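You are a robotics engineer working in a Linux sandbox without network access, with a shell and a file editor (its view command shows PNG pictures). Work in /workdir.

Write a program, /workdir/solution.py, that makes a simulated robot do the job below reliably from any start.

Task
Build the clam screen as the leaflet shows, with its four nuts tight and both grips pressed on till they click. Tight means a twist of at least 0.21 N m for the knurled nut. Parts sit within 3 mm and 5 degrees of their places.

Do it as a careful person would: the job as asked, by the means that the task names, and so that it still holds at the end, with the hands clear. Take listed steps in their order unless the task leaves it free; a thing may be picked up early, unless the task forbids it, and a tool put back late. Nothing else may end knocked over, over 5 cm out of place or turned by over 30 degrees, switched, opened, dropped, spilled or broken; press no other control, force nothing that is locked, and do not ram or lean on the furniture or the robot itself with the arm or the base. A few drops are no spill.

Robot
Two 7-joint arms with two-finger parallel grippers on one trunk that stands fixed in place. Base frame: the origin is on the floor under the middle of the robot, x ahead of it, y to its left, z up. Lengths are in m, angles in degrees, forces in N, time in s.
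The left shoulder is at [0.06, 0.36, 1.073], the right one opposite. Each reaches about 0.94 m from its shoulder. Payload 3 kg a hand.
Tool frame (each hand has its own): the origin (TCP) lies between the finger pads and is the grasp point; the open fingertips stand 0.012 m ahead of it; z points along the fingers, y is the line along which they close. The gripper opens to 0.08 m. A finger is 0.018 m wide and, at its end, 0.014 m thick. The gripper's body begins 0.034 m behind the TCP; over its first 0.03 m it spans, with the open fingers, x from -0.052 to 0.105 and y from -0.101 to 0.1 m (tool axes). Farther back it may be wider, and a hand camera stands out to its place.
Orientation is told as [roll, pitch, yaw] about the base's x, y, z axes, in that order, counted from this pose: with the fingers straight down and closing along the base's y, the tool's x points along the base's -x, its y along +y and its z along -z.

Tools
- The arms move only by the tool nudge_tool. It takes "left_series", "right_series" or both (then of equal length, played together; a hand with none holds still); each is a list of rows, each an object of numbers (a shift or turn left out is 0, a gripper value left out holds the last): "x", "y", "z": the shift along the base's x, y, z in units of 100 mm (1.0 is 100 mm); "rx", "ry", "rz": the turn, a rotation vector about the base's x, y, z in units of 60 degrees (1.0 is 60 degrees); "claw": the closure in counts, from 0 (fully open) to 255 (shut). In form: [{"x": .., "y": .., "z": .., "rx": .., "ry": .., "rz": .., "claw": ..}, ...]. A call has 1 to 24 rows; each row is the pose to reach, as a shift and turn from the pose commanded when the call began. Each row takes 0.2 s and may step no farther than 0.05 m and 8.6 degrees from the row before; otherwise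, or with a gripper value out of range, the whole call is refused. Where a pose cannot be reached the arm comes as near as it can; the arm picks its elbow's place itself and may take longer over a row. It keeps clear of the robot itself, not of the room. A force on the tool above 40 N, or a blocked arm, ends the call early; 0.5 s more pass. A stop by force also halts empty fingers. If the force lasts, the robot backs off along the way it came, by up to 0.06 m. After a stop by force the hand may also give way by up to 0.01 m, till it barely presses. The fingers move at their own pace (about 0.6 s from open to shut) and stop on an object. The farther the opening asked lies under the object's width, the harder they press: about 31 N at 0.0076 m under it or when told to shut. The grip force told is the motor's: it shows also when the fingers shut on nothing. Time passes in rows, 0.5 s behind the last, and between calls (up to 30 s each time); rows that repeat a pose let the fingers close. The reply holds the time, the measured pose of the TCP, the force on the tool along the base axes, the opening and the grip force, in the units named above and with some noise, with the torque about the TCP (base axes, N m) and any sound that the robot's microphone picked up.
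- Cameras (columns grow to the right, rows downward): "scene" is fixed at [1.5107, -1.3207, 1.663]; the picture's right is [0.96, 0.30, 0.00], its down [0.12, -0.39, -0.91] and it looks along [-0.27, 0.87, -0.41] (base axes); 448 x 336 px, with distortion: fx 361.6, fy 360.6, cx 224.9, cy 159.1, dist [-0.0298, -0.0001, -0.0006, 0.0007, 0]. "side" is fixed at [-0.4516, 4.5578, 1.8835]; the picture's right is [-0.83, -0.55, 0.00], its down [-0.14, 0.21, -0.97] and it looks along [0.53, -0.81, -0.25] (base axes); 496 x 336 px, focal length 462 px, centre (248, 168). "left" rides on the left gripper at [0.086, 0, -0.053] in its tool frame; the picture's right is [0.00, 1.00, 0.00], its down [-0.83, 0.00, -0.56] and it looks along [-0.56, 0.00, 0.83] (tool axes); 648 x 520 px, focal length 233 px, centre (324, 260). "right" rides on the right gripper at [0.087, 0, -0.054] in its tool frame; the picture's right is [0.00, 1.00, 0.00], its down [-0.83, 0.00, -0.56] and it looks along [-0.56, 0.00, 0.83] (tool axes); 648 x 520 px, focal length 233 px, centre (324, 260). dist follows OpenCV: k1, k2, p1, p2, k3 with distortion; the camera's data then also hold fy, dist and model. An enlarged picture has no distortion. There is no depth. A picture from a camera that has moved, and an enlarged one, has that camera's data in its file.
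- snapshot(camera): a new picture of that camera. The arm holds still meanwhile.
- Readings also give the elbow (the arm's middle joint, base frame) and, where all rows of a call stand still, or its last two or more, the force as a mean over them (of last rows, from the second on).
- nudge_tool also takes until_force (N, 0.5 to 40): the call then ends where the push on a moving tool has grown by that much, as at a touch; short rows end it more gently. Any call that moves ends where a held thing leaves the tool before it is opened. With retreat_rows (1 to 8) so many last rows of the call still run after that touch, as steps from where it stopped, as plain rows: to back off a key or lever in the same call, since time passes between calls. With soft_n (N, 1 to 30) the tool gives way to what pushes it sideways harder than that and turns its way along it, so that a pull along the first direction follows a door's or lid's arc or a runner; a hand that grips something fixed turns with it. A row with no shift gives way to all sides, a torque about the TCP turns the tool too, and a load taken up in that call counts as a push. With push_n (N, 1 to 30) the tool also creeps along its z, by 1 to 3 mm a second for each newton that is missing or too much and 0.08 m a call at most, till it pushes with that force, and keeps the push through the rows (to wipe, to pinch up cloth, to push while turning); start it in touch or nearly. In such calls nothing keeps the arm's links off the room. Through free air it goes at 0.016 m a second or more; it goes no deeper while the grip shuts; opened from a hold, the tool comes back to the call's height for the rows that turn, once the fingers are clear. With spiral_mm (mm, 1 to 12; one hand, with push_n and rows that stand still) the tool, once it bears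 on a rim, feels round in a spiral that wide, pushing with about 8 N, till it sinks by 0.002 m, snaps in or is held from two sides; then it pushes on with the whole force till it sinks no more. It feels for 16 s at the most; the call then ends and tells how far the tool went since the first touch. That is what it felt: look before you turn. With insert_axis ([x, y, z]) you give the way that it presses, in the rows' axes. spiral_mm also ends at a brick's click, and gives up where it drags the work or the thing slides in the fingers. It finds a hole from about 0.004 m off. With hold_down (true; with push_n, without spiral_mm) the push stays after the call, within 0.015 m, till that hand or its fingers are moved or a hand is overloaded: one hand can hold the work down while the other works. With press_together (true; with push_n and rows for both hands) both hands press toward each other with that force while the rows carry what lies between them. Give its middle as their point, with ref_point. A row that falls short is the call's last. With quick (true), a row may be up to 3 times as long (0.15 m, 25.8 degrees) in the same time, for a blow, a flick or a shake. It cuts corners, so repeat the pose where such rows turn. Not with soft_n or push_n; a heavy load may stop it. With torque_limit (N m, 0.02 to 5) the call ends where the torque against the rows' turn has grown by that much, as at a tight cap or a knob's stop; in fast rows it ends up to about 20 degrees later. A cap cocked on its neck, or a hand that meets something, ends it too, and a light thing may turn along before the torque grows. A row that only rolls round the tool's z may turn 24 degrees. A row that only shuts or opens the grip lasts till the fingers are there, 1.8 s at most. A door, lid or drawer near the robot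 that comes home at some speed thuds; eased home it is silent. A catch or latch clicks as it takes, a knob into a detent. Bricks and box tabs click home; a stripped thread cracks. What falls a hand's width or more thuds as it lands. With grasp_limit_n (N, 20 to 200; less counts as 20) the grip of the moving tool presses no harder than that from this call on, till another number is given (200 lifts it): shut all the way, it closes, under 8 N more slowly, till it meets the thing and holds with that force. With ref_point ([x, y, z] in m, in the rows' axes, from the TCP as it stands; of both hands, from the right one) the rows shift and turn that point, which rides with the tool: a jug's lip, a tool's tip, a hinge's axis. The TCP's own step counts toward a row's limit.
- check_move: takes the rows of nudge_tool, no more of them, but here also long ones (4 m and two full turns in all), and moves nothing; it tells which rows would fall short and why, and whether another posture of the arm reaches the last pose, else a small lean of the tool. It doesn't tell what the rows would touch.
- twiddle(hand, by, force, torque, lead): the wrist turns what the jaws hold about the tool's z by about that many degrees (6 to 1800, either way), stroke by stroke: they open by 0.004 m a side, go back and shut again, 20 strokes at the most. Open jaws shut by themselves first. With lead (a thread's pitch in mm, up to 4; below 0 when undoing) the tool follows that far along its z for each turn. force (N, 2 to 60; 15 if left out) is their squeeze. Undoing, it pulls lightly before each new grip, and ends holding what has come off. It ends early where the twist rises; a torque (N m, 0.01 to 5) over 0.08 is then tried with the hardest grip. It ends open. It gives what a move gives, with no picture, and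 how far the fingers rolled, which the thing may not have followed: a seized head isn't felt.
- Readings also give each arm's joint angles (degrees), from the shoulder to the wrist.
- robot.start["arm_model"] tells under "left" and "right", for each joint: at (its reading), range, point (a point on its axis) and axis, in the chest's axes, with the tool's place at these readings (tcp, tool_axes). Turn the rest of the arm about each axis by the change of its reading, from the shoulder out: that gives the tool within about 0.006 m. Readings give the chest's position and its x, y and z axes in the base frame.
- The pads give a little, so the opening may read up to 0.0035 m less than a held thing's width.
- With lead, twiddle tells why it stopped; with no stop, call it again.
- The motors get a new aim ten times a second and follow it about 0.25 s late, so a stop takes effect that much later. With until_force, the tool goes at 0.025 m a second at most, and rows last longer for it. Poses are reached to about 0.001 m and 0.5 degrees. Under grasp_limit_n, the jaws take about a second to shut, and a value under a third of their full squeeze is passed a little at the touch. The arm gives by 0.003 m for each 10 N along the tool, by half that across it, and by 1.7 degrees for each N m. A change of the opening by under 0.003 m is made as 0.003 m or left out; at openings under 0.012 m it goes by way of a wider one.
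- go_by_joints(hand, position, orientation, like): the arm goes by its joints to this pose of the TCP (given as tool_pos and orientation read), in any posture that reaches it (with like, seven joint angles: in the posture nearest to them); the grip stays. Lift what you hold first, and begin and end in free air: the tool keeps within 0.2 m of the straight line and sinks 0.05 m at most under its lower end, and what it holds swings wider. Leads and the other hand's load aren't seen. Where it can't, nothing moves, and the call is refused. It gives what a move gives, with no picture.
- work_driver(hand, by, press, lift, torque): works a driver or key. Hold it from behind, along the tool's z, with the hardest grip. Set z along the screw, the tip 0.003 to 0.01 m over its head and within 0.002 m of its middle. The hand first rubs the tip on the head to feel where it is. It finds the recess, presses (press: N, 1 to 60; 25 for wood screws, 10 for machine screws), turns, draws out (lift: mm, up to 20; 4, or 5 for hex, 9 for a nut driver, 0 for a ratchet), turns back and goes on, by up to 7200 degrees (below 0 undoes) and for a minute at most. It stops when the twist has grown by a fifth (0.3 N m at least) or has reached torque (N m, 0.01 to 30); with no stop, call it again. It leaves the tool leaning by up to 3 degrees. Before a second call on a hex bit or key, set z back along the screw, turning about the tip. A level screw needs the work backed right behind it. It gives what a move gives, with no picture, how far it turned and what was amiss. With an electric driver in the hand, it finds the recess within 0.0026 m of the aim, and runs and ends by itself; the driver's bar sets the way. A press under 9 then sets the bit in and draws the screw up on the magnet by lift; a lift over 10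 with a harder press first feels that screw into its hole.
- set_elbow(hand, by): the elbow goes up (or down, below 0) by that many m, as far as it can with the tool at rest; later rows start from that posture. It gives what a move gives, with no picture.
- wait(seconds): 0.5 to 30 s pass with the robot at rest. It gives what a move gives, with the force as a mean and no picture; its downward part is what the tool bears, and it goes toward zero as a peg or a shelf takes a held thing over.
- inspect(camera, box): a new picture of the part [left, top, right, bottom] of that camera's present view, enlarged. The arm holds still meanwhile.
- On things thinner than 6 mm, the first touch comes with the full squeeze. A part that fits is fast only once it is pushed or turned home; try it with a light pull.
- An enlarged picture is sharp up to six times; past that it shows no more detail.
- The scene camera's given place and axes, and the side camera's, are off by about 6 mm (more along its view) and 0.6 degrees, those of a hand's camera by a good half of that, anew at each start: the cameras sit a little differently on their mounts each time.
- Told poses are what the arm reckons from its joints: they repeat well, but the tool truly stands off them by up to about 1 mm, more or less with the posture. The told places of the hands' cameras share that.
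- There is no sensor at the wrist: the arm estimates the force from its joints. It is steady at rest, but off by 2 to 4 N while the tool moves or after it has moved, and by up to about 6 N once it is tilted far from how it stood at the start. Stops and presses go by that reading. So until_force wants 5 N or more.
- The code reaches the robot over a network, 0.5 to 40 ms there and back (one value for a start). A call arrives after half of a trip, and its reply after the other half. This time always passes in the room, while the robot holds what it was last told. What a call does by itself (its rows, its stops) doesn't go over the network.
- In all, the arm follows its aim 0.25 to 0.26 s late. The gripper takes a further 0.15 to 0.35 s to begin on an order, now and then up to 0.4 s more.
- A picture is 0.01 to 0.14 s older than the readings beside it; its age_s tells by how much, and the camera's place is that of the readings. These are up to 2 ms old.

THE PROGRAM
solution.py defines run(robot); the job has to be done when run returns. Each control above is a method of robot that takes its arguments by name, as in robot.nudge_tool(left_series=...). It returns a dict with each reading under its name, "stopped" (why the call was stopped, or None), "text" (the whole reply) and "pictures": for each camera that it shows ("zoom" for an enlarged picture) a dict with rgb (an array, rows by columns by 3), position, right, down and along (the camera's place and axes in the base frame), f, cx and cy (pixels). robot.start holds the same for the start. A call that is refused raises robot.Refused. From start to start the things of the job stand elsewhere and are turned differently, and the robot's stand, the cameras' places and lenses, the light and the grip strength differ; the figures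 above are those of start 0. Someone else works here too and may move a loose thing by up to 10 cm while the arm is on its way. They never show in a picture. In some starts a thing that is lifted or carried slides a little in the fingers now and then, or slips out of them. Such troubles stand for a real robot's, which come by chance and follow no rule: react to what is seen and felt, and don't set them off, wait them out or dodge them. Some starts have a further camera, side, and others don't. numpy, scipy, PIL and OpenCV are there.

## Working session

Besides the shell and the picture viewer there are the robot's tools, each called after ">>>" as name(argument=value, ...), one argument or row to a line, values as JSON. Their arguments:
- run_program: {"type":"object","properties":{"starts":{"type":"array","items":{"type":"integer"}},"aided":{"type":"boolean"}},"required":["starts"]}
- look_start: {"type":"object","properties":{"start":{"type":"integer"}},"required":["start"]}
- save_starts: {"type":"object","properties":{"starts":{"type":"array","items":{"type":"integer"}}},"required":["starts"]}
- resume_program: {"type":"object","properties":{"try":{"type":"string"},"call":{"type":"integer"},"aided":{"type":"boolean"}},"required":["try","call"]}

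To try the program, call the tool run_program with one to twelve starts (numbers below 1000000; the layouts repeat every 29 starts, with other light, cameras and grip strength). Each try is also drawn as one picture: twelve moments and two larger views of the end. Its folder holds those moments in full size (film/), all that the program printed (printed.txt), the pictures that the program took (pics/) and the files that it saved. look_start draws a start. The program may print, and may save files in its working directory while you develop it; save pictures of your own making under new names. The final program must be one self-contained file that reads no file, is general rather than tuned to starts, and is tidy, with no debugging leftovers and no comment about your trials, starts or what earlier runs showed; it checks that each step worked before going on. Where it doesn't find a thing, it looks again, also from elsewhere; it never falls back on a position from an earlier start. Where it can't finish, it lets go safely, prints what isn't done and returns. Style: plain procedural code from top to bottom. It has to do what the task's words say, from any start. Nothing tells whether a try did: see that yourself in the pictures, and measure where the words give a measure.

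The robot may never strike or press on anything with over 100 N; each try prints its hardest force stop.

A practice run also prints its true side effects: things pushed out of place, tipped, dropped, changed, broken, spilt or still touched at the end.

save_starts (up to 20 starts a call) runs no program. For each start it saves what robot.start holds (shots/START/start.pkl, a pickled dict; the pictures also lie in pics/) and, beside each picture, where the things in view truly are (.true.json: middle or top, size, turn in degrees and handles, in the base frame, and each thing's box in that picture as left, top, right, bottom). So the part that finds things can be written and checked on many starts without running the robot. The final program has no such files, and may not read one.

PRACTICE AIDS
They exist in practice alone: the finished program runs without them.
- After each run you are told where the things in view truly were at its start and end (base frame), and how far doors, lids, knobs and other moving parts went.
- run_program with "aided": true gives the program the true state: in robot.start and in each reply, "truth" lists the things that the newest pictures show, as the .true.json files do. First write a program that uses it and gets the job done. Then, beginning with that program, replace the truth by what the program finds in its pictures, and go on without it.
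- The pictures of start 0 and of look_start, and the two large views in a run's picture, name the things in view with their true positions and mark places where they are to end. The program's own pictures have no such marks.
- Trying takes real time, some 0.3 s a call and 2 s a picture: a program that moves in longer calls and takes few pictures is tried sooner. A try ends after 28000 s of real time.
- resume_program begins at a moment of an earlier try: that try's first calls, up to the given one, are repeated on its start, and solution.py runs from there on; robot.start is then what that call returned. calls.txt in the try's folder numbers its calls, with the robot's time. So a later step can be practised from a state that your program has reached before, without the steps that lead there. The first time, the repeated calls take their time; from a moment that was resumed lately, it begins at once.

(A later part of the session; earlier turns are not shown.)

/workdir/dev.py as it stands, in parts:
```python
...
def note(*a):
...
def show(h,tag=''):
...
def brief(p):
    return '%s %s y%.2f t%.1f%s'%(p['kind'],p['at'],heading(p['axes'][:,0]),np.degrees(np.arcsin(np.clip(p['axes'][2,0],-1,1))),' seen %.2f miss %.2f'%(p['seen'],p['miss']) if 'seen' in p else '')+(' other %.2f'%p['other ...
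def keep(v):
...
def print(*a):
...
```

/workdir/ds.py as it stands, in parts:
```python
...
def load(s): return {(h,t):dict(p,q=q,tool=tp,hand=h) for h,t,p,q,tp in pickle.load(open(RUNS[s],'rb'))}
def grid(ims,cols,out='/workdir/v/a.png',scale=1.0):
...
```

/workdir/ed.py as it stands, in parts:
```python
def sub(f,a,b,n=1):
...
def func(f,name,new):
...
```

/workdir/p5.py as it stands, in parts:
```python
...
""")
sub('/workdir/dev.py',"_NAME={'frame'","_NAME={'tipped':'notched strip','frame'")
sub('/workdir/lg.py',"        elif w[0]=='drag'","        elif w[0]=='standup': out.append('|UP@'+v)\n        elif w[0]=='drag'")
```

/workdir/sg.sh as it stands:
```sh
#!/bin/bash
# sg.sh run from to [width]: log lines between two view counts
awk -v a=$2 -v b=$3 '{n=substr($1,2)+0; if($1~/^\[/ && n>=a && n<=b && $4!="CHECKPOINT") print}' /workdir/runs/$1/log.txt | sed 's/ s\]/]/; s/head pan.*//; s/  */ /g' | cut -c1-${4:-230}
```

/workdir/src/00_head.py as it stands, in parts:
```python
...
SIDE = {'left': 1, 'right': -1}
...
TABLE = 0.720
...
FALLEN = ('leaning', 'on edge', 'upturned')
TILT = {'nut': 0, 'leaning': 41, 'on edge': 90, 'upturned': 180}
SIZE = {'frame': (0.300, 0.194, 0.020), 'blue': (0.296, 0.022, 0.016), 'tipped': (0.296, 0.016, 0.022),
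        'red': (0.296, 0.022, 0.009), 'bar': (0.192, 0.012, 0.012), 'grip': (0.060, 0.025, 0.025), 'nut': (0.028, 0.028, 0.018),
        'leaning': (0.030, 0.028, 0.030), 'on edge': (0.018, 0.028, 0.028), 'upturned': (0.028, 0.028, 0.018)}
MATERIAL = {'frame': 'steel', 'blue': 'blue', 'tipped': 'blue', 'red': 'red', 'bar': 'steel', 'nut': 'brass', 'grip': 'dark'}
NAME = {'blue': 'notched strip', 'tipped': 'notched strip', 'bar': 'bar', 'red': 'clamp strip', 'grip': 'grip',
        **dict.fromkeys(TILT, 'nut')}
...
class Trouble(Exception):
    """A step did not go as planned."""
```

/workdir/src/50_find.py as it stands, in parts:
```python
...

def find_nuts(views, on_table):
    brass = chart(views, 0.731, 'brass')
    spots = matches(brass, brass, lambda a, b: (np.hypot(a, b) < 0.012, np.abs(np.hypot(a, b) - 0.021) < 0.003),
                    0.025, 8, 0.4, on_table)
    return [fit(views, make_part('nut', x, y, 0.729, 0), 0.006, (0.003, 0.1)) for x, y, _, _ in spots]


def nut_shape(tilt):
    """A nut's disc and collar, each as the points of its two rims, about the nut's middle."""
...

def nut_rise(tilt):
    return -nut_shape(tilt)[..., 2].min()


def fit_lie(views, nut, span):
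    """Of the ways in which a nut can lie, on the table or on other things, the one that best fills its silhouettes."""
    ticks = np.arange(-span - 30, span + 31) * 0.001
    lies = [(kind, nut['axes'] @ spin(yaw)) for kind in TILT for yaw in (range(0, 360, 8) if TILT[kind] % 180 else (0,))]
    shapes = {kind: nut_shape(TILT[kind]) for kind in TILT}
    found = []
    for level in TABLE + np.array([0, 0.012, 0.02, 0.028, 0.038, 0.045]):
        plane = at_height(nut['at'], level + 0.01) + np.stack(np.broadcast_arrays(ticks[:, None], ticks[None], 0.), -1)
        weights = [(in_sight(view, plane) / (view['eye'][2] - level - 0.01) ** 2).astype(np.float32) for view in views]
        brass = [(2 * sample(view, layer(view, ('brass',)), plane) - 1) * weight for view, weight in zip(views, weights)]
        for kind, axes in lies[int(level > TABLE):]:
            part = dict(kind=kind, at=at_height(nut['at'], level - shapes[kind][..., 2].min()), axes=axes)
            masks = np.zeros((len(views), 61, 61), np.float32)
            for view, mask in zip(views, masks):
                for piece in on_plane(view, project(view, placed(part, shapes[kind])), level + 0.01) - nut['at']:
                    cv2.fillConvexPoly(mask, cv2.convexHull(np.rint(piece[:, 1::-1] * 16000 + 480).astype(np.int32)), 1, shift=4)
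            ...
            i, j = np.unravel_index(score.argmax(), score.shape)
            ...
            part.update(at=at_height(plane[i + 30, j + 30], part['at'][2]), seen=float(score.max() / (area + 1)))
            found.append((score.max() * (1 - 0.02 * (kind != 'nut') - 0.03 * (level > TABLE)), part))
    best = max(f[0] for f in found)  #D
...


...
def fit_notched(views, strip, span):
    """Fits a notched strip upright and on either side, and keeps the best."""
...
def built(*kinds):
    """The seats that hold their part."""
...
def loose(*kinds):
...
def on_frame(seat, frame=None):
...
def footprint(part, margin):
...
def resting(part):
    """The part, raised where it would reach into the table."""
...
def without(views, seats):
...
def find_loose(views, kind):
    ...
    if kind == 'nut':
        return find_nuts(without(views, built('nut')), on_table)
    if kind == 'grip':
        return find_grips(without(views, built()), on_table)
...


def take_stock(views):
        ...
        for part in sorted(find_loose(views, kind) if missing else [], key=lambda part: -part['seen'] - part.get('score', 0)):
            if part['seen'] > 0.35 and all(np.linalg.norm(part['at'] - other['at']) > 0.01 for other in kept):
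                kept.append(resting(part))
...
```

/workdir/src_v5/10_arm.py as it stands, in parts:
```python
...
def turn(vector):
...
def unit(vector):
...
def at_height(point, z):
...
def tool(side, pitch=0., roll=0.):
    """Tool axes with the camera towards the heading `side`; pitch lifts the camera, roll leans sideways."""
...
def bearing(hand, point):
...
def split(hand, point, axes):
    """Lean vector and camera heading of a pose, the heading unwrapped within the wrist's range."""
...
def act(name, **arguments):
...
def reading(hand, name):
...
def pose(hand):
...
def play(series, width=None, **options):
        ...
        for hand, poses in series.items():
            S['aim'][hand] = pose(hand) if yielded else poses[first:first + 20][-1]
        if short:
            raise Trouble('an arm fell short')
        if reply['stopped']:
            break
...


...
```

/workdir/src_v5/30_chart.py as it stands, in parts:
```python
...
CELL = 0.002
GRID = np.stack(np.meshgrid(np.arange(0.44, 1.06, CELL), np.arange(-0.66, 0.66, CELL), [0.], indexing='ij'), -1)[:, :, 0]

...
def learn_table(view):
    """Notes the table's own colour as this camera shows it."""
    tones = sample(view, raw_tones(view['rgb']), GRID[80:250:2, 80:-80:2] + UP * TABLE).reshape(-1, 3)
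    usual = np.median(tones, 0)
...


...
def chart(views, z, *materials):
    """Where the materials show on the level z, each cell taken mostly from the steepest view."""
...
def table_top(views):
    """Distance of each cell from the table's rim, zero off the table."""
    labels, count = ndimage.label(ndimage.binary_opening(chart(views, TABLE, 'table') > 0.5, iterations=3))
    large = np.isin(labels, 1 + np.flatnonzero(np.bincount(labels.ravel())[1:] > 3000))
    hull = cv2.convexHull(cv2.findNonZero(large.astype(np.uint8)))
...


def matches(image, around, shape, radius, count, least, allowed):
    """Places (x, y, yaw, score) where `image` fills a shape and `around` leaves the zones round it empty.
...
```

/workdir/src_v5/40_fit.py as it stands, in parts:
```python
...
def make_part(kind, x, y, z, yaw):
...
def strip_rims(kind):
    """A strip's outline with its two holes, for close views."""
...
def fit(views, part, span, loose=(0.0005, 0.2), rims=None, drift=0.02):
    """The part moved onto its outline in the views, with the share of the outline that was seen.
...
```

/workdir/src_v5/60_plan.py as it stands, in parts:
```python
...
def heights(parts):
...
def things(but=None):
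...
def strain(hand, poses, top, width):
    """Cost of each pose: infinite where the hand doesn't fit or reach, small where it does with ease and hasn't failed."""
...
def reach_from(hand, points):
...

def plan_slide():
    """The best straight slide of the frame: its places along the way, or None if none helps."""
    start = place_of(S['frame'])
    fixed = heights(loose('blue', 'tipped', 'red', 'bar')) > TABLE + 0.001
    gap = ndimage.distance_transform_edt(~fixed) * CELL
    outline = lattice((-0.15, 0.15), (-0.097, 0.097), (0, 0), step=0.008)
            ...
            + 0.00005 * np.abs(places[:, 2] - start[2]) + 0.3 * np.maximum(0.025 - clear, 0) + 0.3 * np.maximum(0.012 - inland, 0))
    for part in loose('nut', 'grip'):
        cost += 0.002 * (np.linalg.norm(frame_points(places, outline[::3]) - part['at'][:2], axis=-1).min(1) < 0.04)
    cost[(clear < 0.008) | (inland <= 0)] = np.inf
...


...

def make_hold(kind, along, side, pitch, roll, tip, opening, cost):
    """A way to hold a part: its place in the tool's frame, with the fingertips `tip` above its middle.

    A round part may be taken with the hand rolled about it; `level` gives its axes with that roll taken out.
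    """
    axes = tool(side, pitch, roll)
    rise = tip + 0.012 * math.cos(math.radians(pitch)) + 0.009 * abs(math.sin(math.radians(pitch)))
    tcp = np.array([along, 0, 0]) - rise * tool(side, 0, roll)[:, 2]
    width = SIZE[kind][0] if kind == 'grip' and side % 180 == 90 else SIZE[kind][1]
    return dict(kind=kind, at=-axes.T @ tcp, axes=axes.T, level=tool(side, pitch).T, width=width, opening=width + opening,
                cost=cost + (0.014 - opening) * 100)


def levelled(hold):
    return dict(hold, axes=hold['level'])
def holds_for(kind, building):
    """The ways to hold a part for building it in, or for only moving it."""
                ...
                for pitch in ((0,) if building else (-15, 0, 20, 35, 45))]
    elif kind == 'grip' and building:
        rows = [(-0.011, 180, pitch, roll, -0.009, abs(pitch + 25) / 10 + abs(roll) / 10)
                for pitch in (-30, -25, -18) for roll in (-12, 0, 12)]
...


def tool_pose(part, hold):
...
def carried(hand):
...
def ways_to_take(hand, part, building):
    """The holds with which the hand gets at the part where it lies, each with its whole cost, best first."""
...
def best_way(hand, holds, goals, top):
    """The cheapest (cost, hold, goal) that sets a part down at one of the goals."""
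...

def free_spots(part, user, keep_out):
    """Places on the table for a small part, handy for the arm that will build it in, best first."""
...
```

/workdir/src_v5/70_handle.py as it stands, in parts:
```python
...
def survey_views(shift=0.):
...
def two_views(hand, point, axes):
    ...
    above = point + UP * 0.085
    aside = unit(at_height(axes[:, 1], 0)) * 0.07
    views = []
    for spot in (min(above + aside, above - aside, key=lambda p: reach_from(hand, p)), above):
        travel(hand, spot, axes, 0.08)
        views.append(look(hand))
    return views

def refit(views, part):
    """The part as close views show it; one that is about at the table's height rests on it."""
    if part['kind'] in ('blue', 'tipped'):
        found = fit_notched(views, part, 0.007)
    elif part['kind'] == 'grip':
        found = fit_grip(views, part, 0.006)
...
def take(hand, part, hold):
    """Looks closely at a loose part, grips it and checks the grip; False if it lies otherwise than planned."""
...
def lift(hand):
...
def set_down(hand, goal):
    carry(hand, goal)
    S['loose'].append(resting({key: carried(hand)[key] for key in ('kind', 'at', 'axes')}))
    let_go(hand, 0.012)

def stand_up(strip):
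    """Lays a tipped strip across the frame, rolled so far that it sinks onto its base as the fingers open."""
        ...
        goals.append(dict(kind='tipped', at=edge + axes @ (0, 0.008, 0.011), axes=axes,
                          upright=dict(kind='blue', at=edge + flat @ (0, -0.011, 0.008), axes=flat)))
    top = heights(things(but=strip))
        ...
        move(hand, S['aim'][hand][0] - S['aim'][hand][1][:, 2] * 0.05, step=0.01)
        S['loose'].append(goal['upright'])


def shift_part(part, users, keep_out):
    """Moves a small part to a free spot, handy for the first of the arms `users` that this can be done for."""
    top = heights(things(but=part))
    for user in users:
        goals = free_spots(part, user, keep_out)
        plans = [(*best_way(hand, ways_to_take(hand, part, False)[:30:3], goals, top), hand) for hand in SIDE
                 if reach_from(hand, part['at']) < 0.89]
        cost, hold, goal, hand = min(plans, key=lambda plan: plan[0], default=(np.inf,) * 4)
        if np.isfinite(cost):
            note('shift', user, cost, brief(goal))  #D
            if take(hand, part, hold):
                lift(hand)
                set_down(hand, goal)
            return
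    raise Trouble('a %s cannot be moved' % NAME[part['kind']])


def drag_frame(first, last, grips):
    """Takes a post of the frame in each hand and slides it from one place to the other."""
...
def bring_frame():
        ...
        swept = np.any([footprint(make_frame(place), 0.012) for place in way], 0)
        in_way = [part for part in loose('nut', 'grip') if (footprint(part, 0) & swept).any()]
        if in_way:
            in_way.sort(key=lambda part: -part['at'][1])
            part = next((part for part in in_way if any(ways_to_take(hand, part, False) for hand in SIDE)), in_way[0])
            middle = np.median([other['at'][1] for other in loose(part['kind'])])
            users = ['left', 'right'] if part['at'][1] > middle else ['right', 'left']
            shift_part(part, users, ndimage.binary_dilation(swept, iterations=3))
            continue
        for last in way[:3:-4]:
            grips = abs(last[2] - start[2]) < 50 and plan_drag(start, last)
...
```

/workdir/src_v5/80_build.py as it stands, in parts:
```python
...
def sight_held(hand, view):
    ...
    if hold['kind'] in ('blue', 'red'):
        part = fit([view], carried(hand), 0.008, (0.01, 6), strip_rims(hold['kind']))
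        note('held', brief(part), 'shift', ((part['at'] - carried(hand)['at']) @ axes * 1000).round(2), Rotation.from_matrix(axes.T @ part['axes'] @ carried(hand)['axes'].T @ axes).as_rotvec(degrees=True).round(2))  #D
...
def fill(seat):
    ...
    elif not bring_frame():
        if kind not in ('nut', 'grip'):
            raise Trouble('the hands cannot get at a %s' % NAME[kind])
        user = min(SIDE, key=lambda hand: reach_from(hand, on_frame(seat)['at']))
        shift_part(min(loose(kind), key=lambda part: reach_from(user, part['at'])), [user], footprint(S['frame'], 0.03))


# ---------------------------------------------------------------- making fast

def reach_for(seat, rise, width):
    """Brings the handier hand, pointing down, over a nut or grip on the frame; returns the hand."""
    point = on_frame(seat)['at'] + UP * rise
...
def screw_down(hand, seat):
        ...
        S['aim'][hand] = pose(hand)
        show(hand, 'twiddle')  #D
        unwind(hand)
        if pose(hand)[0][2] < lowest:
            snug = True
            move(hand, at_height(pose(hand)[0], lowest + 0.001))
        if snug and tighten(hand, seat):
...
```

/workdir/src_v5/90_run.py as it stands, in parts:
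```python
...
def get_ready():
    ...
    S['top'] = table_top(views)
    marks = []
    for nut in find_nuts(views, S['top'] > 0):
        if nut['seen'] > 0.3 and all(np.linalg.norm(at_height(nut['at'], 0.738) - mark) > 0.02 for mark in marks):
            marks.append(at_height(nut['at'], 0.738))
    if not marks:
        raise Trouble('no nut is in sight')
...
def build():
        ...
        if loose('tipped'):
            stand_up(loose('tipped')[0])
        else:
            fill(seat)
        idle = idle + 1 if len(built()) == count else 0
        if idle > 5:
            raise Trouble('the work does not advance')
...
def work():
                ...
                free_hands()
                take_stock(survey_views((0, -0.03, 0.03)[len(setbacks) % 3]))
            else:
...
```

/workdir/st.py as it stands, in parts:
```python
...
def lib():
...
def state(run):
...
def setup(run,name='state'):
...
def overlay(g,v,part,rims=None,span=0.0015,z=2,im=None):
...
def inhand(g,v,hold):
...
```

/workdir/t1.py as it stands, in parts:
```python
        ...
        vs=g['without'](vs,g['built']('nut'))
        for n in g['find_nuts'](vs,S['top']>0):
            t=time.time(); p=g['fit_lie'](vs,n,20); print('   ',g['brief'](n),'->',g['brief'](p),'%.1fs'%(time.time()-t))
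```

View /workdir/v/a.png

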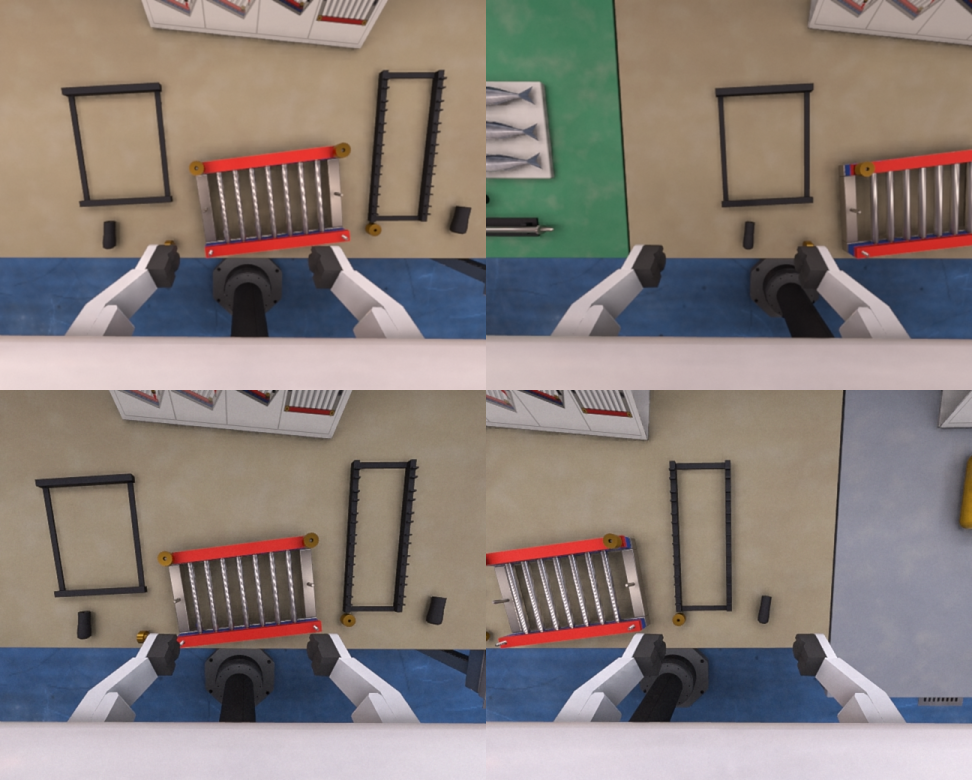

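```bash
cd /workdir && cat > t3.py <<'EOF'
from st import *
g=lib();G=g['GRID']
seen=set()
for f in sorted(glob.glob('runs/02*/state.pkl'),reverse=True):
    n=int(f.split('start')[1].split('/')[0])
    if n in seen: continue
    seen.add(n)
    S=pickle.load(open(f,'rb'))
    if 'top' not in S: continue
    t=S['top']>0
    near=[G[:,j,0][t[:,j]].min() if t[:,j].any() else 0 for j in (60,200,330,460,600)]
    print(n,np.round(near,3),np.round([G[t][:,1].min(),G[t][:,1].max()],3))
EOF
python3 t3.py
```

```text
7 [0.52  0.52  0.522 0.522 0.   ] [-0.66   0.498]
28 [0.522 0.522 0.522 0.522 0.   ] [-0.66   0.496]
23 [0.522 0.522 0.52  0.52  0.526] [-0.648  0.548]
22 [0.522 0.522 0.522 0.522 0.   ] [-0.66   0.498]
21 [0.52  0.52  0.522 0.522 0.528] [-0.648  0.546]
20 [0.524 0.524 0.524 0.524 0.   ] [-0.66   0.496]
19 [0.52  0.522 0.522 0.524 0.   ] [-0.66   0.498]
18 [0.52  0.522 0.522 0.524 0.528] [-0.648  0.548]
17 [0.522 0.522 0.522 0.524 0.   ] [-0.66   0.498]
16 [0.524 0.522 0.522 0.524 0.526] [-0.598  0.596]
15 [0.526 0.524 0.524 0.522 0.526] [-0.598  0.598]
14 [0.522 0.522 0.522 0.524 0.53 ] [-0.648  0.548]
10 [0.522 0.52  0.52  0.52  0.524] [-0.598  0.596]
9 [0.518 0.52  0.52  0.522 0.532] [-0.648  0.546]
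8 [0.522 0.52  0.522 0.522 0.524] [-0.596  0.598]
6 [0.524 0.522 0.522 0.524 0.524] [-0.55   0.648]
4 [0.57  0.572 0.574 0.574 0.   ] [-0.66   0.498]
3 [0.568 0.57  0.57  0.572 0.   ] [-0.66   0.498]
2 [0.524 0.52  0.522 0.522 0.524] [-0.598  0.6  ]
13 [0.522 0.52  0.52  0.522 0.524] [-0.598  0.598]
12 [0.522 0.522 0.524 0.524 0.   ] [-0.66   0.496]
11 [0.522 0.522 0.522 0.524 0.   ] [-0.66   0.448]
1 [0.572 0.572 0.572 0.572 0.572] [-0.648  0.548]
0 [0.572 0.572 0.574 0.574 0.574] [-0.648  0.546]
```

```bash
cd /workdir && cat > p2.py <<'EOF'
from ed import *
sub('00',"'leaning': (0.030, 0.028, 0.030)","'leaning': (0.030, 0.028, 0.022)")
sub('30',"np.arange(-0.66, 0.66, CELL)","np.arange(-0.76, 0.72, CELL)")
sub('30',"GRID[80:250:2, 80:-80:2]","GRID[80:250:2, 130:-130:2]")
sub('30',"np.bincount(labels.ravel())[1:] > 3000","np.bincount(labels[:, 170:-170].ravel())[1:] > 3000")
sub('30',"labels, count = ndimage.label(","labels, _ = ndimage.label(")
func('50','find_nuts','''
def find_nuts(views, on_table):
    brass = chart(views, 0.731, 'brass')
    spots = matches(brass, brass, lambda a, b: (np.hypot(a, b) < 0.012, np.abs(np.hypot(a, b) - 0.021) < 0.003),
                    0.025, 12, 0.35, on_table)
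    spots = [spot for i, spot in enumerate(spots) if all(math.dist(spot[:2], other[:2]) > 0.02 for other in spots[:i])]
    return [fit(views, make_part('nut', x, y, 0.729, 0), 0.006, (0.003, 0.1)) for x, y, _, _ in spots]
''')
sub('50','''def nut_rise(tilt):
    return -nut_shape(tilt)[..., 2].min()
''','''def rest_height(kind, tipped=0):
    """How high the middle of a small part lies over the table; a nut may be tipped back by some degrees."""
    return -nut_shape(TILT[kind] - tipped)[..., 2].min() if kind in TILT else SIZE[kind][2] / 2
''')
sub('50','''def fit_lie(views, nut, span):
    """Of the ways in which a nut can lie, on the table or on other things, the one that best fills its silhouettes."""
    ticks = np.arange(-span - 30, span + 31) * 0.001
''','''def fit_lie(views, nut, span, bias):
    """Of the ways in which a nut can lie, on the table or on other things, the one that best fills its silhouettes.

    `bias` is the share by which another way must do better than upright on the table.
    """
    ticks = np.arange(-span - 0.03, span + 0.0301, 0.001)
''')
sub('50',"(1 - 0.02 * (kind != 'nut') - 0.03 * (level > TABLE))","(1 - bias * (kind != 'nut') - 0.03 * (level > TABLE))")
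sub('50',"""        return find_nuts(without(views, built('nut')), on_table)
""","""        views = without(views, built('nut'))
        return [fit_lie(views, nut, 0.02, 0.04) for nut in find_nuts(views, on_table)]
""")
sub('50',"""            if part['seen'] > 0.35 and all(np.linalg.norm(part['at'] - other['at']) > 0.01 for other in kept):""",
"""            if part['seen'] > 0.35 and all(np.linalg.norm(part['at'] - other['at']) > 0.012 for other in kept):""")
sub('90',"""    marks = []
    for nut in find_nuts(views, S['top'] > 0):
        if nut['seen'] > 0.3 and all(np.linalg.norm(at_height(nut['at'], 0.738) - mark) > 0.02 for mark in marks):
            marks.append(at_height(nut['at'], 0.738))
""","""    marks = [at_height(nut['at'], 0.738) for nut in find_nuts(views, S['top'] > 0) if nut['seen'] > 0.3]
""")
# holds
func('60','make_hold','''
def make_hold(kind, along, side, pitch, roll, tip, opening, cost):
    """A way to hold a part: its place in the tool's frame, with the fingertips `tip` above its middle.

    A round part may be taken with the hand turned about it; `level` gives its axes with that turn taken out.
    """
    axes = tool(side, pitch, roll)
    rise = tip + 0.012 * math.cos(math.radians(pitch)) + 0.009 * abs(math.sin(math.radians(pitch)))
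    tcp = np.array([along, 0, 0]) - rise * tool(side, 0, roll)[:, 2]
    width = SIZE[kind][side % 180 != 90]
    level = tool(180 * (pitch > 0) if kind == 'upturned' else side, pitch)
    return dict(kind=kind, at=-axes.T @ tcp, axes=axes.T, level=level.T, width=width, opening=width + opening,
                cost=cost + (0.014 - opening) * 100)
''')
sub('60',"""    elif kind == 'grip' and building:
""","""    elif kind in FALLEN:
        sides = range(0, 360, {'upturned': 30, 'on edge': 90, 'leaning': 180}[kind])
        rows = [(0.006 * (kind != 'upturned' and side % 180 == 0), side, pitch, 0, 0.0025 - rest_height(kind),
                 0 if (side, pitch) in ((0, -30), (180, 48)) or kind == 'upturned' and pitch in (-30, 48) else 3)
                for side in sides for pitch in (-30, -15, 0, 20, 35, 48)]
    elif kind == 'grip' and building:
""")
func('60','free_spots','''
def free_spots(part, user, top, keep_out):
    """Places on the table for a small part, handy for the arm that will take it next, each with its cost."""
    radius = max(SIZE[part['kind']]) / 2
    gap = ndimage.distance_transform_edt(~((top > TABLE + 0.001) | keep_out | footprint(part, 0))) * CELL - radius
    inland = S['top'] - radius - 0.03 * (part['kind'] in FALLEN)
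    reach = reach_from(user, GRID)
    cost = (100 * np.maximum(0.035 - gap, 0) + 50 * np.maximum(0.03 - inland, 0) + 30 * np.maximum(reach - 0.72, 0)
            + 10 * np.maximum(0.56 - reach, 0) + 2 * np.linalg.norm(GRID[..., :2] - part['at'][:2], axis=-1))
    cost[(gap < 0.008) | (inland < 0.008) | (reach > 0.78)] = np.inf
    spots = []
    while len(spots) < 14 and np.isfinite(cost.min()):
        cell = np.unravel_index(cost.argmin(), cost.shape)
        spots.append((GRID[cell], cost[cell]))
        cost[np.linalg.norm(GRID - GRID[cell], axis=-1) < 0.05] = np.inf
    return spots


def shift_goals(part, user, top, keep_out):
    """Poses in which to set a small part down, each with its cost and with how the part will lie `after` that.

    A fallen nut is best tipped back as far as a hand can lean: an upturned one then stands on edge, any other upright.
    """
    kind = part['kind']
    if kind == 'grip':
        turns = [(yaw, 0, min(abs(yaw), 100) / 50) for yaw in (0, 30, -30, 60, -60, 90, -90, 135, -135, 180)]
    else:
        turns = [(yaw, tipped, 0 if tipped else 8) for yaw in range(0, 360, 45) for tipped in {0, min(TILT[kind], 78)}]
    goals = []
    for spot, cost in free_spots(part, user, top, keep_out):
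        for yaw, tipped, extra in turns:
            lie = kind if not tipped else 'on edge' if kind == 'upturned' else 'nut'
            after = make_part(lie, *spot[:2], TABLE + rest_height(lie), bearing(user, spot) + yaw)
            goals.append(dict(kind=kind, at=at_height(spot, TABLE + rest_height(kind, tipped)), after=after, cost=cost + extra,
                              axes=after['axes'] @ turn([0, -math.radians(tipped), 0])))
    for lie in {goal['after']['kind'] for goal in goals} & {'grip', 'on edge'}:
        some = [goal for goal in goals if goal['after']['kind'] == lie]
        hold = min(holds_for(lie, True), key=lambda hold: hold['cost'])
        poses = [tool_pose(goal['after'], hold) for goal in some]
        for goal, cost in zip(some, strain(user, poses, ndimage.maximum_filter(top, 5), hold['opening'])):
            goal['cost'] += min(cost, 5)
    return goals
''')
sub('60',"""    fixed = heights(loose('blue', 'tipped', 'red', 'bar')) > TABLE + 0.001
""","""    fixed = heights([part for part in S['loose'] if not movable(part)]) > TABLE + 0.001
""")
sub('60',"def plan_slide():",'''def movable(part):
    return part['kind'] in ('grip', *TILT) and not part.get('stuck')


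def plan_slide():''')
sub('60',"    for part in loose('nut', 'grip'):\n        cost += 0.002","    for part in filter(movable, S['loose']):\n        cost += 0.002")
sub('70',"""        in_way = [part for part in loose('nut', 'grip') if (footprint(part, 0) & swept).any()]
        if in_way:
            in_way.sort(key=lambda part: -part['at'][1])
            part = next((part for part in in_way if any(ways_to_take(hand, part, False) for hand in SIDE)), in_way[0])
            middle = np.median([other['at'][1] for other in loose(part['kind'])])
            users = ['left', 'right'] if part['at'][1] > middle else ['right', 'left']
            shift_part(part, users, ndimage.binary_dilation(swept, iterations=3))
            continue
""","""        in_way = [part for part in filter(movable, S['loose']) if (footprint(part, 0) & swept).any()]
        if in_way:
            in_way.sort(key=lambda part: -part['at'][1])
            part = next((part for part in in_way if any(ways_to_take(hand, part, False) for hand in SIDE)), in_way[0])
            middle = np.median([other['at'][1] for other in loose(part['kind'])])
            users = ['left', 'right'] if part['at'][1] > middle else ['right', 'left']
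            part['stuck'] = not shift_part(part, users, ndimage.binary_dilation(swept, iterations=3))
            continue
""")
func('70','shift_part','''
def shift_part(part, users, keep_out):
    """Moves a small part to a free spot, handy for the first of the arms `users` that it can; False if there is no way."""
    top = heights(things(but=part))
    choice = slice(12) if part['kind'] in FALLEN else slice(0, 30, 3)
    for user in users:
        goals = shift_goals(part, user, top, keep_out)
        plans = [(*best_way(hand, ways_to_take(hand, part, False)[choice], goals, top), hand) for hand in SIDE
                 if reach_from(hand, part['at']) < 0.89]
        cost, hold, goal, hand = min(plans, key=lambda plan: plan[0], default=(np.inf,) * 4)
        if np.isfinite(cost):
            note('shift', user, cost, brief(goal), goal['after']['kind'])  #D
            if take(hand, part, hold):
                lift(hand)
                set_down(hand, goal)
            return True
    return False
''')
sub('70',"""    S['loose'].append(resting({key: carried(hand)[key] for key in ('kind', 'at', 'axes')}))
""","""    S['loose'].append(goal.get('after', goal))
""")
sub('70',"upright=dict(kind='blue'","after=dict(kind='blue'")
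sub('70',"goal['upright']","goal['after']")
sub('70',"""    aside = unit(at_height(axes[:, 1], 0)) * 0.07
    views = []
    for spot in (min(above + aside, above - aside, key=lambda p: reach_from(hand, p)), above):
""","""    aside = unit(at_height(axes[:, 1], 0)) * 0.07
    behind = above - at_height(axes[:, 2], 0) * 0.06
    views = []
    for spot in (min(behind + aside, behind - aside, key=lambda p: reach_from(hand, p)), above):
""")
sub('70',"""    if part['kind'] in ('blue', 'tipped'):
        found = fit_notched(views, part, 0.007)
""","""    if part['kind'] in TILT:
        part = fit_lie(views, part, 0.012, 0)
    if part['kind'] in FALLEN:
        return part
    if part['kind'] in ('blue', 'tipped'):
        found = fit_notched(views, part, 0.007)
""")
sub('80',"""        if kind not in ('nut', 'grip'):
            raise Trouble('the hands cannot get at a %s' % NAME[kind])
        user = min(SIDE, key=lambda hand: reach_from(hand, on_frame(seat)['at']))
        shift_part(min(loose(kind), key=lambda part: reach_from(user, part['at'])), [user], footprint(S['frame'], 0.03))
""","""        user = min(SIDE, key=lambda hand: reach_from(hand, on_frame(seat)['at']))
        parts = sorted(loose(kind), key=lambda part: reach_from(user, part['at'])) if kind in ('nut', 'grip') else []
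        if not any(shift_part(part, [user], footprint(S['frame'], 0.03)) for part in parts):
            raise Trouble('the hands cannot get at a %s' % NAME[kind])


def right_nut(nut):
    """Takes a fallen nut one step nearer to standing upright."""
    if not shift_part(nut, sorted(SIDE, key=lambda hand: reach_from(hand, nut['at'])), footprint(S['frame'], 0.03)):
        raise Trouble('the hands cannot get at a fallen nut')
""")
sub('90',"""            stand_up(loose('tipped')[0])
        else:""","""            stand_up(loose('tipped')[0])
        elif loose(*FALLEN):
            right_nut(loose(*FALLEN)[0])
        else:""")
sub('90',"if idle > 5:","if idle > 8:")
sub('90',"""        S['aim'][hand] = pose(hand)
    for hand in SIDE:
        if S['hold']""","""        S['aim'][hand] = pose(hand)
    act('wait', seconds=1)
    for hand in SIDE:
        if S['hold']""")
sub('90',"survey_views((0, -0.03, 0.03)[len(setbacks) % 3])","survey_views((0, -0.03, -0.055, 0.03)[len(setbacks) % 4])")
sub('80',"""        show(hand, 'twiddle')  #D
""","""        show(hand, 'twiddle')  #D
        if reading(hand, 'gripper_width') < 0.03:
            seat['filled'] = False
            raise Trouble('a nut is not on its stud')
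""")
sub('80',"(0.01, 6), strip_rims(hold['kind']))","(0.01, 6), strip_rims(hold['kind']), 0.003)")
sub('/workdir/dev.py',"_NAME={","_NAME={'leaning':'knurled nut','on edge':'knurled nut','upturned':'knurled nut',")
sub('/workdir/dev.py',"""' seen %.2f miss %.2f'%(p['seen'],p['miss'])""","""' seen %.2f miss %.2f'%(p['seen'],p.get('miss',0))""")
sub('/workdir/st.py',"""' seen %.2f miss %.2f'%(p['seen'],p['miss'])""","""' seen %.2f miss %.2f'%(p['seen'],p.get('miss',0))""")
EOF
python3 p2.py && grep -h "twiddle" runs/025*/log.txt | grep -o " w [0-9.]* " | sort | uniq -c | sort -k3 | awk '{printf "%s:%s ",$3,$1}'; echo; ./sg.sh 025_start15 78 100 200 | head -60
```

```text
[78 c299 510s] held red [0.7463 0.0295 0.798 ] y89.72 t0.7 seen 1.00 miss 0.02 shift [ 0.06 -0.42 1.14] [0.01 0.39 0.17]
[78 c299 510s] carried red E-0,-1,1 y0 t0 w 0.0214 37.9
[78 c299 510s] frame frame [0.6614 0.0298 0.73 ] y89.97 t0.0 seen 0.64 miss 1.41 E-0,-1,0 y0 t0 [0.07 0.21 1.39]
[78 c301 513s] entry l [0.7466 0.0796 0.7942] off [ 0.1 0. -0.5] F [0.9, 0.0, -1.5] T [-0.01, -0.1, 0.07] w 0.0214 37.5 
[78 c303 519s] felt 16.6 [-1. -1.2 -1.6] False
[78 c304 521s] down -0.3 [ 0.2 -1.5 0.2] False
[79 c307 524s] seated red 1 1.00 1.8
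[79 c307 524s] plan 5.429 left red [0.8527 0.4877 0.7254] y9.95 t-0.4 seen 0.80 miss 1.13 red [0.5764 0.0298 0.7605] y-90.03 t0.0 [ 4. -21. 0.]
[81 c311 530s] take left red [0.8527 0.4877 0.7254] y9.95 t-0.4 seen 0.80 miss 1.13 -> red [0.8512 0.4872 0.7266] y9.79 t-0.7 seen 0.99 miss 0.30 E-0,-0,0 y0 t3 hold [-0.011 0. 0.0168] 0.036 5.391
[81 c314 535s] gripped l [0.8356 0.4838 0.7392] off [ 0.5 -0.6 0.9] F [3.9, 0.4, 2.8] T [-0.16, 0.12, 0.32] w 0.0214 38.3 
[82 c318 543s] held red [0.6207 0.0666 0.8179] y-90.44 t-0.2 seen 0.73 miss 1.40 shift [-16.61 -0.47 7.97] [0.15 0.06 0.36]
[82 c318 543s] carried red E0,18,1 y0 t3 w 0.0214 38.0
[83 c320 544s] held red [0.5764 0.0162 0.7984] y-90.49 t-0.4 seen 0.51 miss 1.09 shift [-11.94 -0.17 5.42] [0.02 0.25 0.04]
[83 c320 544s] carried red E-0,32,2 y0 t3 w 0.0214 37.8
[83 c320 544s] frame frame [0.6607 0.0296 0.73 ] y89.69 t0.0 seen 0.86 miss 0.84 E0,-1,0 y0 t0 [0.13 0.17 1.42]
[83 c322 547s] entry l [0.577 0.0776 0.7972] off [ 0.8 -0.6 -0.2] F [1.5, -2.1, -3.0] T [0.1, -0.07, 0.13] w 0.0214 37.8 
[83 c324 552s] felt 17.3 [ 0.9 -1.3 -0.2] False
[83 c325 554s] down 14.5 [ 0. -1. -2.7] True
[84 c328 558s] held red [0.6217 0.0853 0.815 ] y-89.13 t-5.0 seen 0.52 miss 0.41 shift [0.48 0.52 4.76] [-0.29 5.29 -0.57]
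[84 c328 558s] carried red E-1,33,4 y0 t5 w 0.0213 38.3
[85 c330 560s] held red [0.5771 0.0299 0.7997] y-89.93 t0.5 seen 0.52 miss 0.67 shift [-0.34 0.16 -0.12] [-0.03 -0.13 -0.06]
[85 c330 560s] carried red E-0,34,0 y-0 t2 w 0.0213 38.2
[85 c330 560s] frame frame [0.6609 0.0306 0.73 ] y89.69 t0.0 seen 0.82 miss 0.76 E0,-2,0 y0 t0 [0.32 0.22 2.77]
[85 c332 562s] entry l [0.5766 0.0823 0.7975] off [0.2 0.2 0.3] F [0.8, -3.1, -3.8] T [-0.01, -0.01, 0.12] w 0.0213 37.9 
[85 c334 568s] felt 17.5 [ 0.6 -3.1 -1.3] False
[85 c335 569s] down 17.0 [-0.5 -4.9 0.2] True
[86 c338 573s] held red [0.6223 0.0902 0.8167] y-90.76 t-3.9 seen 0.49 miss 1.49 shift [2.23 1.79 1.28] [0.22 4.4 0.37]
[86 c338 573s] carried red E-2,33,1 y1 t3 w 0.0213 38.2
[87 c340 575s] held red [0.5762 0.0291 0.7999] y-92.27 t0.4 seen 0.66 miss 0.39 shift [-1.79 1.06 0.23] [0.94 0.27 1.55]
[87 c340 575s] carried red E-3,34,-2 y2 t2 w 0.0213 37.7
[87 c340 575s] frame frame [0.6609 0.0306 0.73 ] y89.69 t0.0 seen 0.00 miss 1.00 E0,-2,0 y0 t0 [ 1.5 1.5 15. ]
[87 c340 575s] TROUBLE the frame is not where it was seen sight_frame < hover < put_in < fill < build
[87 c343 584s] set l [0.8014 0.4733 0.7406] off [0.2 0.2 1.8] F [0.4, -0.4, 2.3] T [-0.15, 0.0, 0.23] w 0.0213 37.3 
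[91 c357 610s] seated red 4 0.00 0.0
[91 c357 610s] stock frame [0.6613 0.0292 0.7307] y89.92 t-0.0 seen 0.94 miss 0.96 re nu nu nu nu gr gr ['E-1,1,-1 y1 t3', 'X', 'E-2,-0,0 t0', 'E-2,-0,-0 t0', 'X', 'E-1,-1,-0 y-79 t88', 'E-3,0,-1 y80 
[91 c357 610s] plan 2.689 left red [0.8186 0.4765 0.7282] y11.40 t0.1 seen 0.93 miss 0.66 red [0.5763 0.0293 0.7612] y-90.08 t-0.0 [ 0. -0. 0.]
[93 c362 622s] take left red [0.8186 0.4765 0.7282] y11.40 t0.1 seen 0.93 miss 0.66 -> red [0.8179 0.4769 0.7281] y11.62 t-1.1 seen 0.90 miss 0.62 E0,0,-1 y0 t3 hold [-0.066 0. 0.009] 0.036 2.668
[93 c365 628s] gripped l [0.7535 0.4639 0.7381] off [ 0. 0.2 -0.3] F [0.4, -2.2, -0.7] T [0.14, -0.16, 0.14] w 0.0214 37.9 
[94 c368 633s] held red [0.6212 0.0687 0.8192] y-89.87 t-0.7 seen 0.88 miss 0.60 shift [-0.69 0.07 0.11] [-0. 0.92 -0.02]
[94 c368 633s] carried red E-0,0,-4 y-0 t3 w 0.0214 37.7
[95 c370 635s] held red [0.5761 0.0299 0.7985] y-90.13 t-0.3 seen 0.88 miss 0.58 shift [-0.03 -0.09 1.09] [0. 0.41 0.05]
[95 c370 635s] carried red E-0,0,-4 y0 t3 w 0.0214 37.7
[95 c370 635s] frame frame [0.6607 0.0294 0.73 ] y89.67 t0.0 seen 0.88 miss 0.80 E0,-0,0 y0 t0 [0.08 0.18 1.39]
[95 c372 637s] entry l [0.5763 0.0968 0.793 ] off [ 0.2 -0. -0.1] F [1.3, -2.6, -0.6] T [0.33, 0.0, 0.18] w 0.0214 38.4 
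[95 c374 643s] felt 16.3 [ 0.4 -2.3 0.1] False
[95 c375 645s] down 1.5 [1.7 1.3 6.6] False
[96 c378 648s] seated red 1 1.00 0.9
[96 c378 648s] plan 1.628 left nut [0.5279 0.1892 0.7285] y-0.00 t0.0 seen 1.00 miss 0.87 nut [0.7465 0.1639 0.774 ] y-130.33 t0.0 [ 0. -0. 0.]
[98 c382 654s] take left nut [0.5279 0.1892 0.7285] y-0.00 t0.0 seen 1.00 miss 0.87 -> nut [0.5266 0.1894 0.729 ] y0.00 t-0.0 seen 0.94 miss 0.73 E-1,-0,0 t0 hold [0. 0. 0.0055] 0.042 1.577
[98 c385 660s] gripped l [0.5266 0.1895 0.7342] off [-0. 0.1 -0.3] F [0.8, -2.5, 1.0] T [0.22, -0.08, 0.06] w 0.0269 38.2 
[99 c389 669s] nut depth 5.5
[99 c389 669s] carried nut E-0,-0,1 t0 w 0.0269 37.9
[100 c391 670s] nut depth 5.5
[100 c391 670s] carried nut E-0,-1,-0 t0 w 0.0269 37.7
[100 c391 670s] frame frame [0.6609 0.0295 0.73 ] y89.58 t0.0 seen 0.98 miss 0.32 E0,-0,0 y0 t0 [0.1 0.12 1.32]
[100 c393 672s] entry l [0.7466 0.1636 0.7938] off [-0.2 -0.2 -0.7] F [0.0, -1.1, -1.4] T [0.07, -0.14, 0.28] w 0.0269 37.8 
[100 c395 678s] felt 8.2 [-0.5 -1. -1.3] False
[100 c396 679s] down 5.7 [-0.7 -0.9 -1. ] True
[100 c397 745s] twiddle l [0.7469 0.1639 0.7815] off [0. 0. 0.] F [-0.4, 0.6, -0.5] T [-0.09, -0.13, -0.02] w 0.0418 0.2 fingers rolled: 1180.0 | strokes: 7
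[100 c399 810s] twiddle l [0.7473 0.1638 0.7806] off [0. 0. 0.] F [-0.1, -2.1, -0.9] T [0.19, -0.13, 0.0] w 0.0418 0.1 fingers rolled: 960.0 | strokes: 6  File "/workdir/p2.py", line 180
    ""","""        user = min(SIDE, key=lambda hand: reach_from(hand, on_frame(seat)['at']))
        ^^^^^^^^^^^^^^^^^^^^^^^^^^^^^^^^^^^^^^^^^^^^^^^^^^^^^^^^^^^^^^^^^^^^^^^^^^^^^^^^^^^^
SyntaxError: invalid syntax. Perhaps you forgot a comma?
```

```bash
cd /workdir && python3 - <<'EOF'
s=open('p2.py').read()
s=s.replace('''    """Takes a fallen nut one step nearer to standing upright."""''','''    \\"\\"\\"Takes a fallen nut one step nearer to standing upright.\\"\\"\\"''')
open('p2.py','w').write(s)
EOF
python3 p2.py && cat > t4.py <<'EOF'
from st import *
g,S,V=setup('025_start15','state')
ims=[]
for i in (81,82,93,94):
    v=V[i]; p=inhand(g,v,V[i if i in(81,93) else i-1]['held'])
    for drift in (0.02,0.003,0.001):
        f=g['fit']([v],p,0.008,(0.01,6),g['strip_rims']('red'),drift)
        t=[t for t in v['truth'] if t['name']=='clamp strip']; t=min(t,key=lambda t:np.linalg.norm(t['centre']-f['at']))
        print(i,drift,g['brief'](p),'->',g['brief'](f),t['centre'],t['tilt'],np.degrees(f['doubt'][4]))
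    if i in(81,93): ims.append(overlay(g,v,f,g['strip_rims']('red'),z=1))
grid(ims,2,scale=0.9)
print(t)
EOF
python3 t4.py; grep -h " twiddle " runs/025*/log.txt | grep -o " w [0-9.]* " | sort | uniq -c | awk '{printf "%s:%s ",$3,$1}'
```

```text
81 0.02 red [0.6212 0.085  0.8191] y-90.05 t-0.1 -> red [0.6207 0.0666 0.8179] y-90.44 t-0.2 seen 0.73 miss 1.40 [0.621, 0.085, 0.819] 3 0.35397229608851516
81 0.003 red [0.6212 0.085  0.8191] y-90.05 t-0.1 -> red [0.6203 0.0848 0.8186] y-90.80 t0.3 seen 0.65 miss 1.76 [0.621, 0.085, 0.819] 3 0.17125550829100142
81 0.001 red [0.6212 0.085  0.8191] y-90.05 t-0.1 -> red [0.6205 0.085  0.8186] y-90.66 t0.2 seen 0.64 miss 1.71 [0.621, 0.085, 0.819] 3 0.1569713870988017
82 0.02 red [0.5771 0.0477 0.8002] y-90.05 t-0.1 -> red [0.5763 0.0277 0.7989] y-90.59 t-0.2 seen 0.73 miss 1.38 [0.576, 0.048, 0.8] 3 0.3515988149026862
82 0.003 red [0.5771 0.0477 0.8002] y-90.05 t-0.1 -> red [0.5761 0.0474 0.7997] y-90.91 t0.3 seen 0.69 miss 1.42 [0.576, 0.048, 0.8] 3 0.17037594080874496
82 0.001 red [0.5771 0.0477 0.8002] y-90.05 t-0.1 -> red [0.5762 0.0476 0.7996] y-90.80 t0.2 seen 0.69 miss 1.26 [0.576, 0.048, 0.8] 3 0.15708280647573802
93 0.02 red [0.6211 0.0694 0.8193] y-89.90 t0.2 -> red [0.6212 0.0687 0.8192] y-89.87 t-0.7 seen 0.88 miss 0.60 [0.621, 0.069, 0.815] 3 1.3279827597130915
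93 0.003 red [0.6211 0.0694 0.8193] y-89.90 t0.2 -> red [0.6212 0.0687 0.8192] y-89.88 t-0.7 seen 0.88 miss 0.60 [0.621, 0.069, 0.815] 3 1.3267720535736556
93 0.001 red [0.6211 0.0694 0.8193] y-89.90 t0.2 -> red [0.6212 0.0687 0.8192] y-89.89 t-0.7 seen 0.88 miss 0.61 [0.621, 0.069, 0.815] 3 1.3240931358553714
94 0.02 red [0.5761 0.0307 0.7997] y-90.10 t1.0 -> red [0.5761 0.0299 0.7986] y-90.13 t-0.3 seen 0.88 miss 0.58 [0.576, 0.03, 0.795] 3 1.3097731699956565
94 0.003 red [0.5761 0.0307 0.7997] y-90.10 t1.0 -> red [0.5761 0.0299 0.7986] y-90.12 t-0.3 seen 0.88 miss 0.58 [0.576, 0.03, 0.795] 3 1.309664597442873
94 0.001 red [0.5761 0.0307 0.7997] y-90.10 t1.0 -> red [0.5761 0.0299 0.7986] y-90.12 t-0.3 seen 0.88 miss 0.58 [0.576, 0.03, 0.795] 3 1.3096327902337979
{'name': 'clamp strip', 'centre': [0.576, 0.03, 0.795], 'size': [0.296, 0.022, 0.009], 'yaw': -90.0, 'tilt': 3, 'foot_top_z': [0.785, 0.805]}
0.0122:5 0.0123:14 0.0125:1 0.0418:26 0.0419:15 0.042:13 0.0422:2 0.0423:1 0.0424:1 0.0425:4 0.0426:10 0.0427:4 0.0428:11 0.0429:9 0.043:9 0.0432:3 0.0433:2 0.0434:3 0.0435:1 
```

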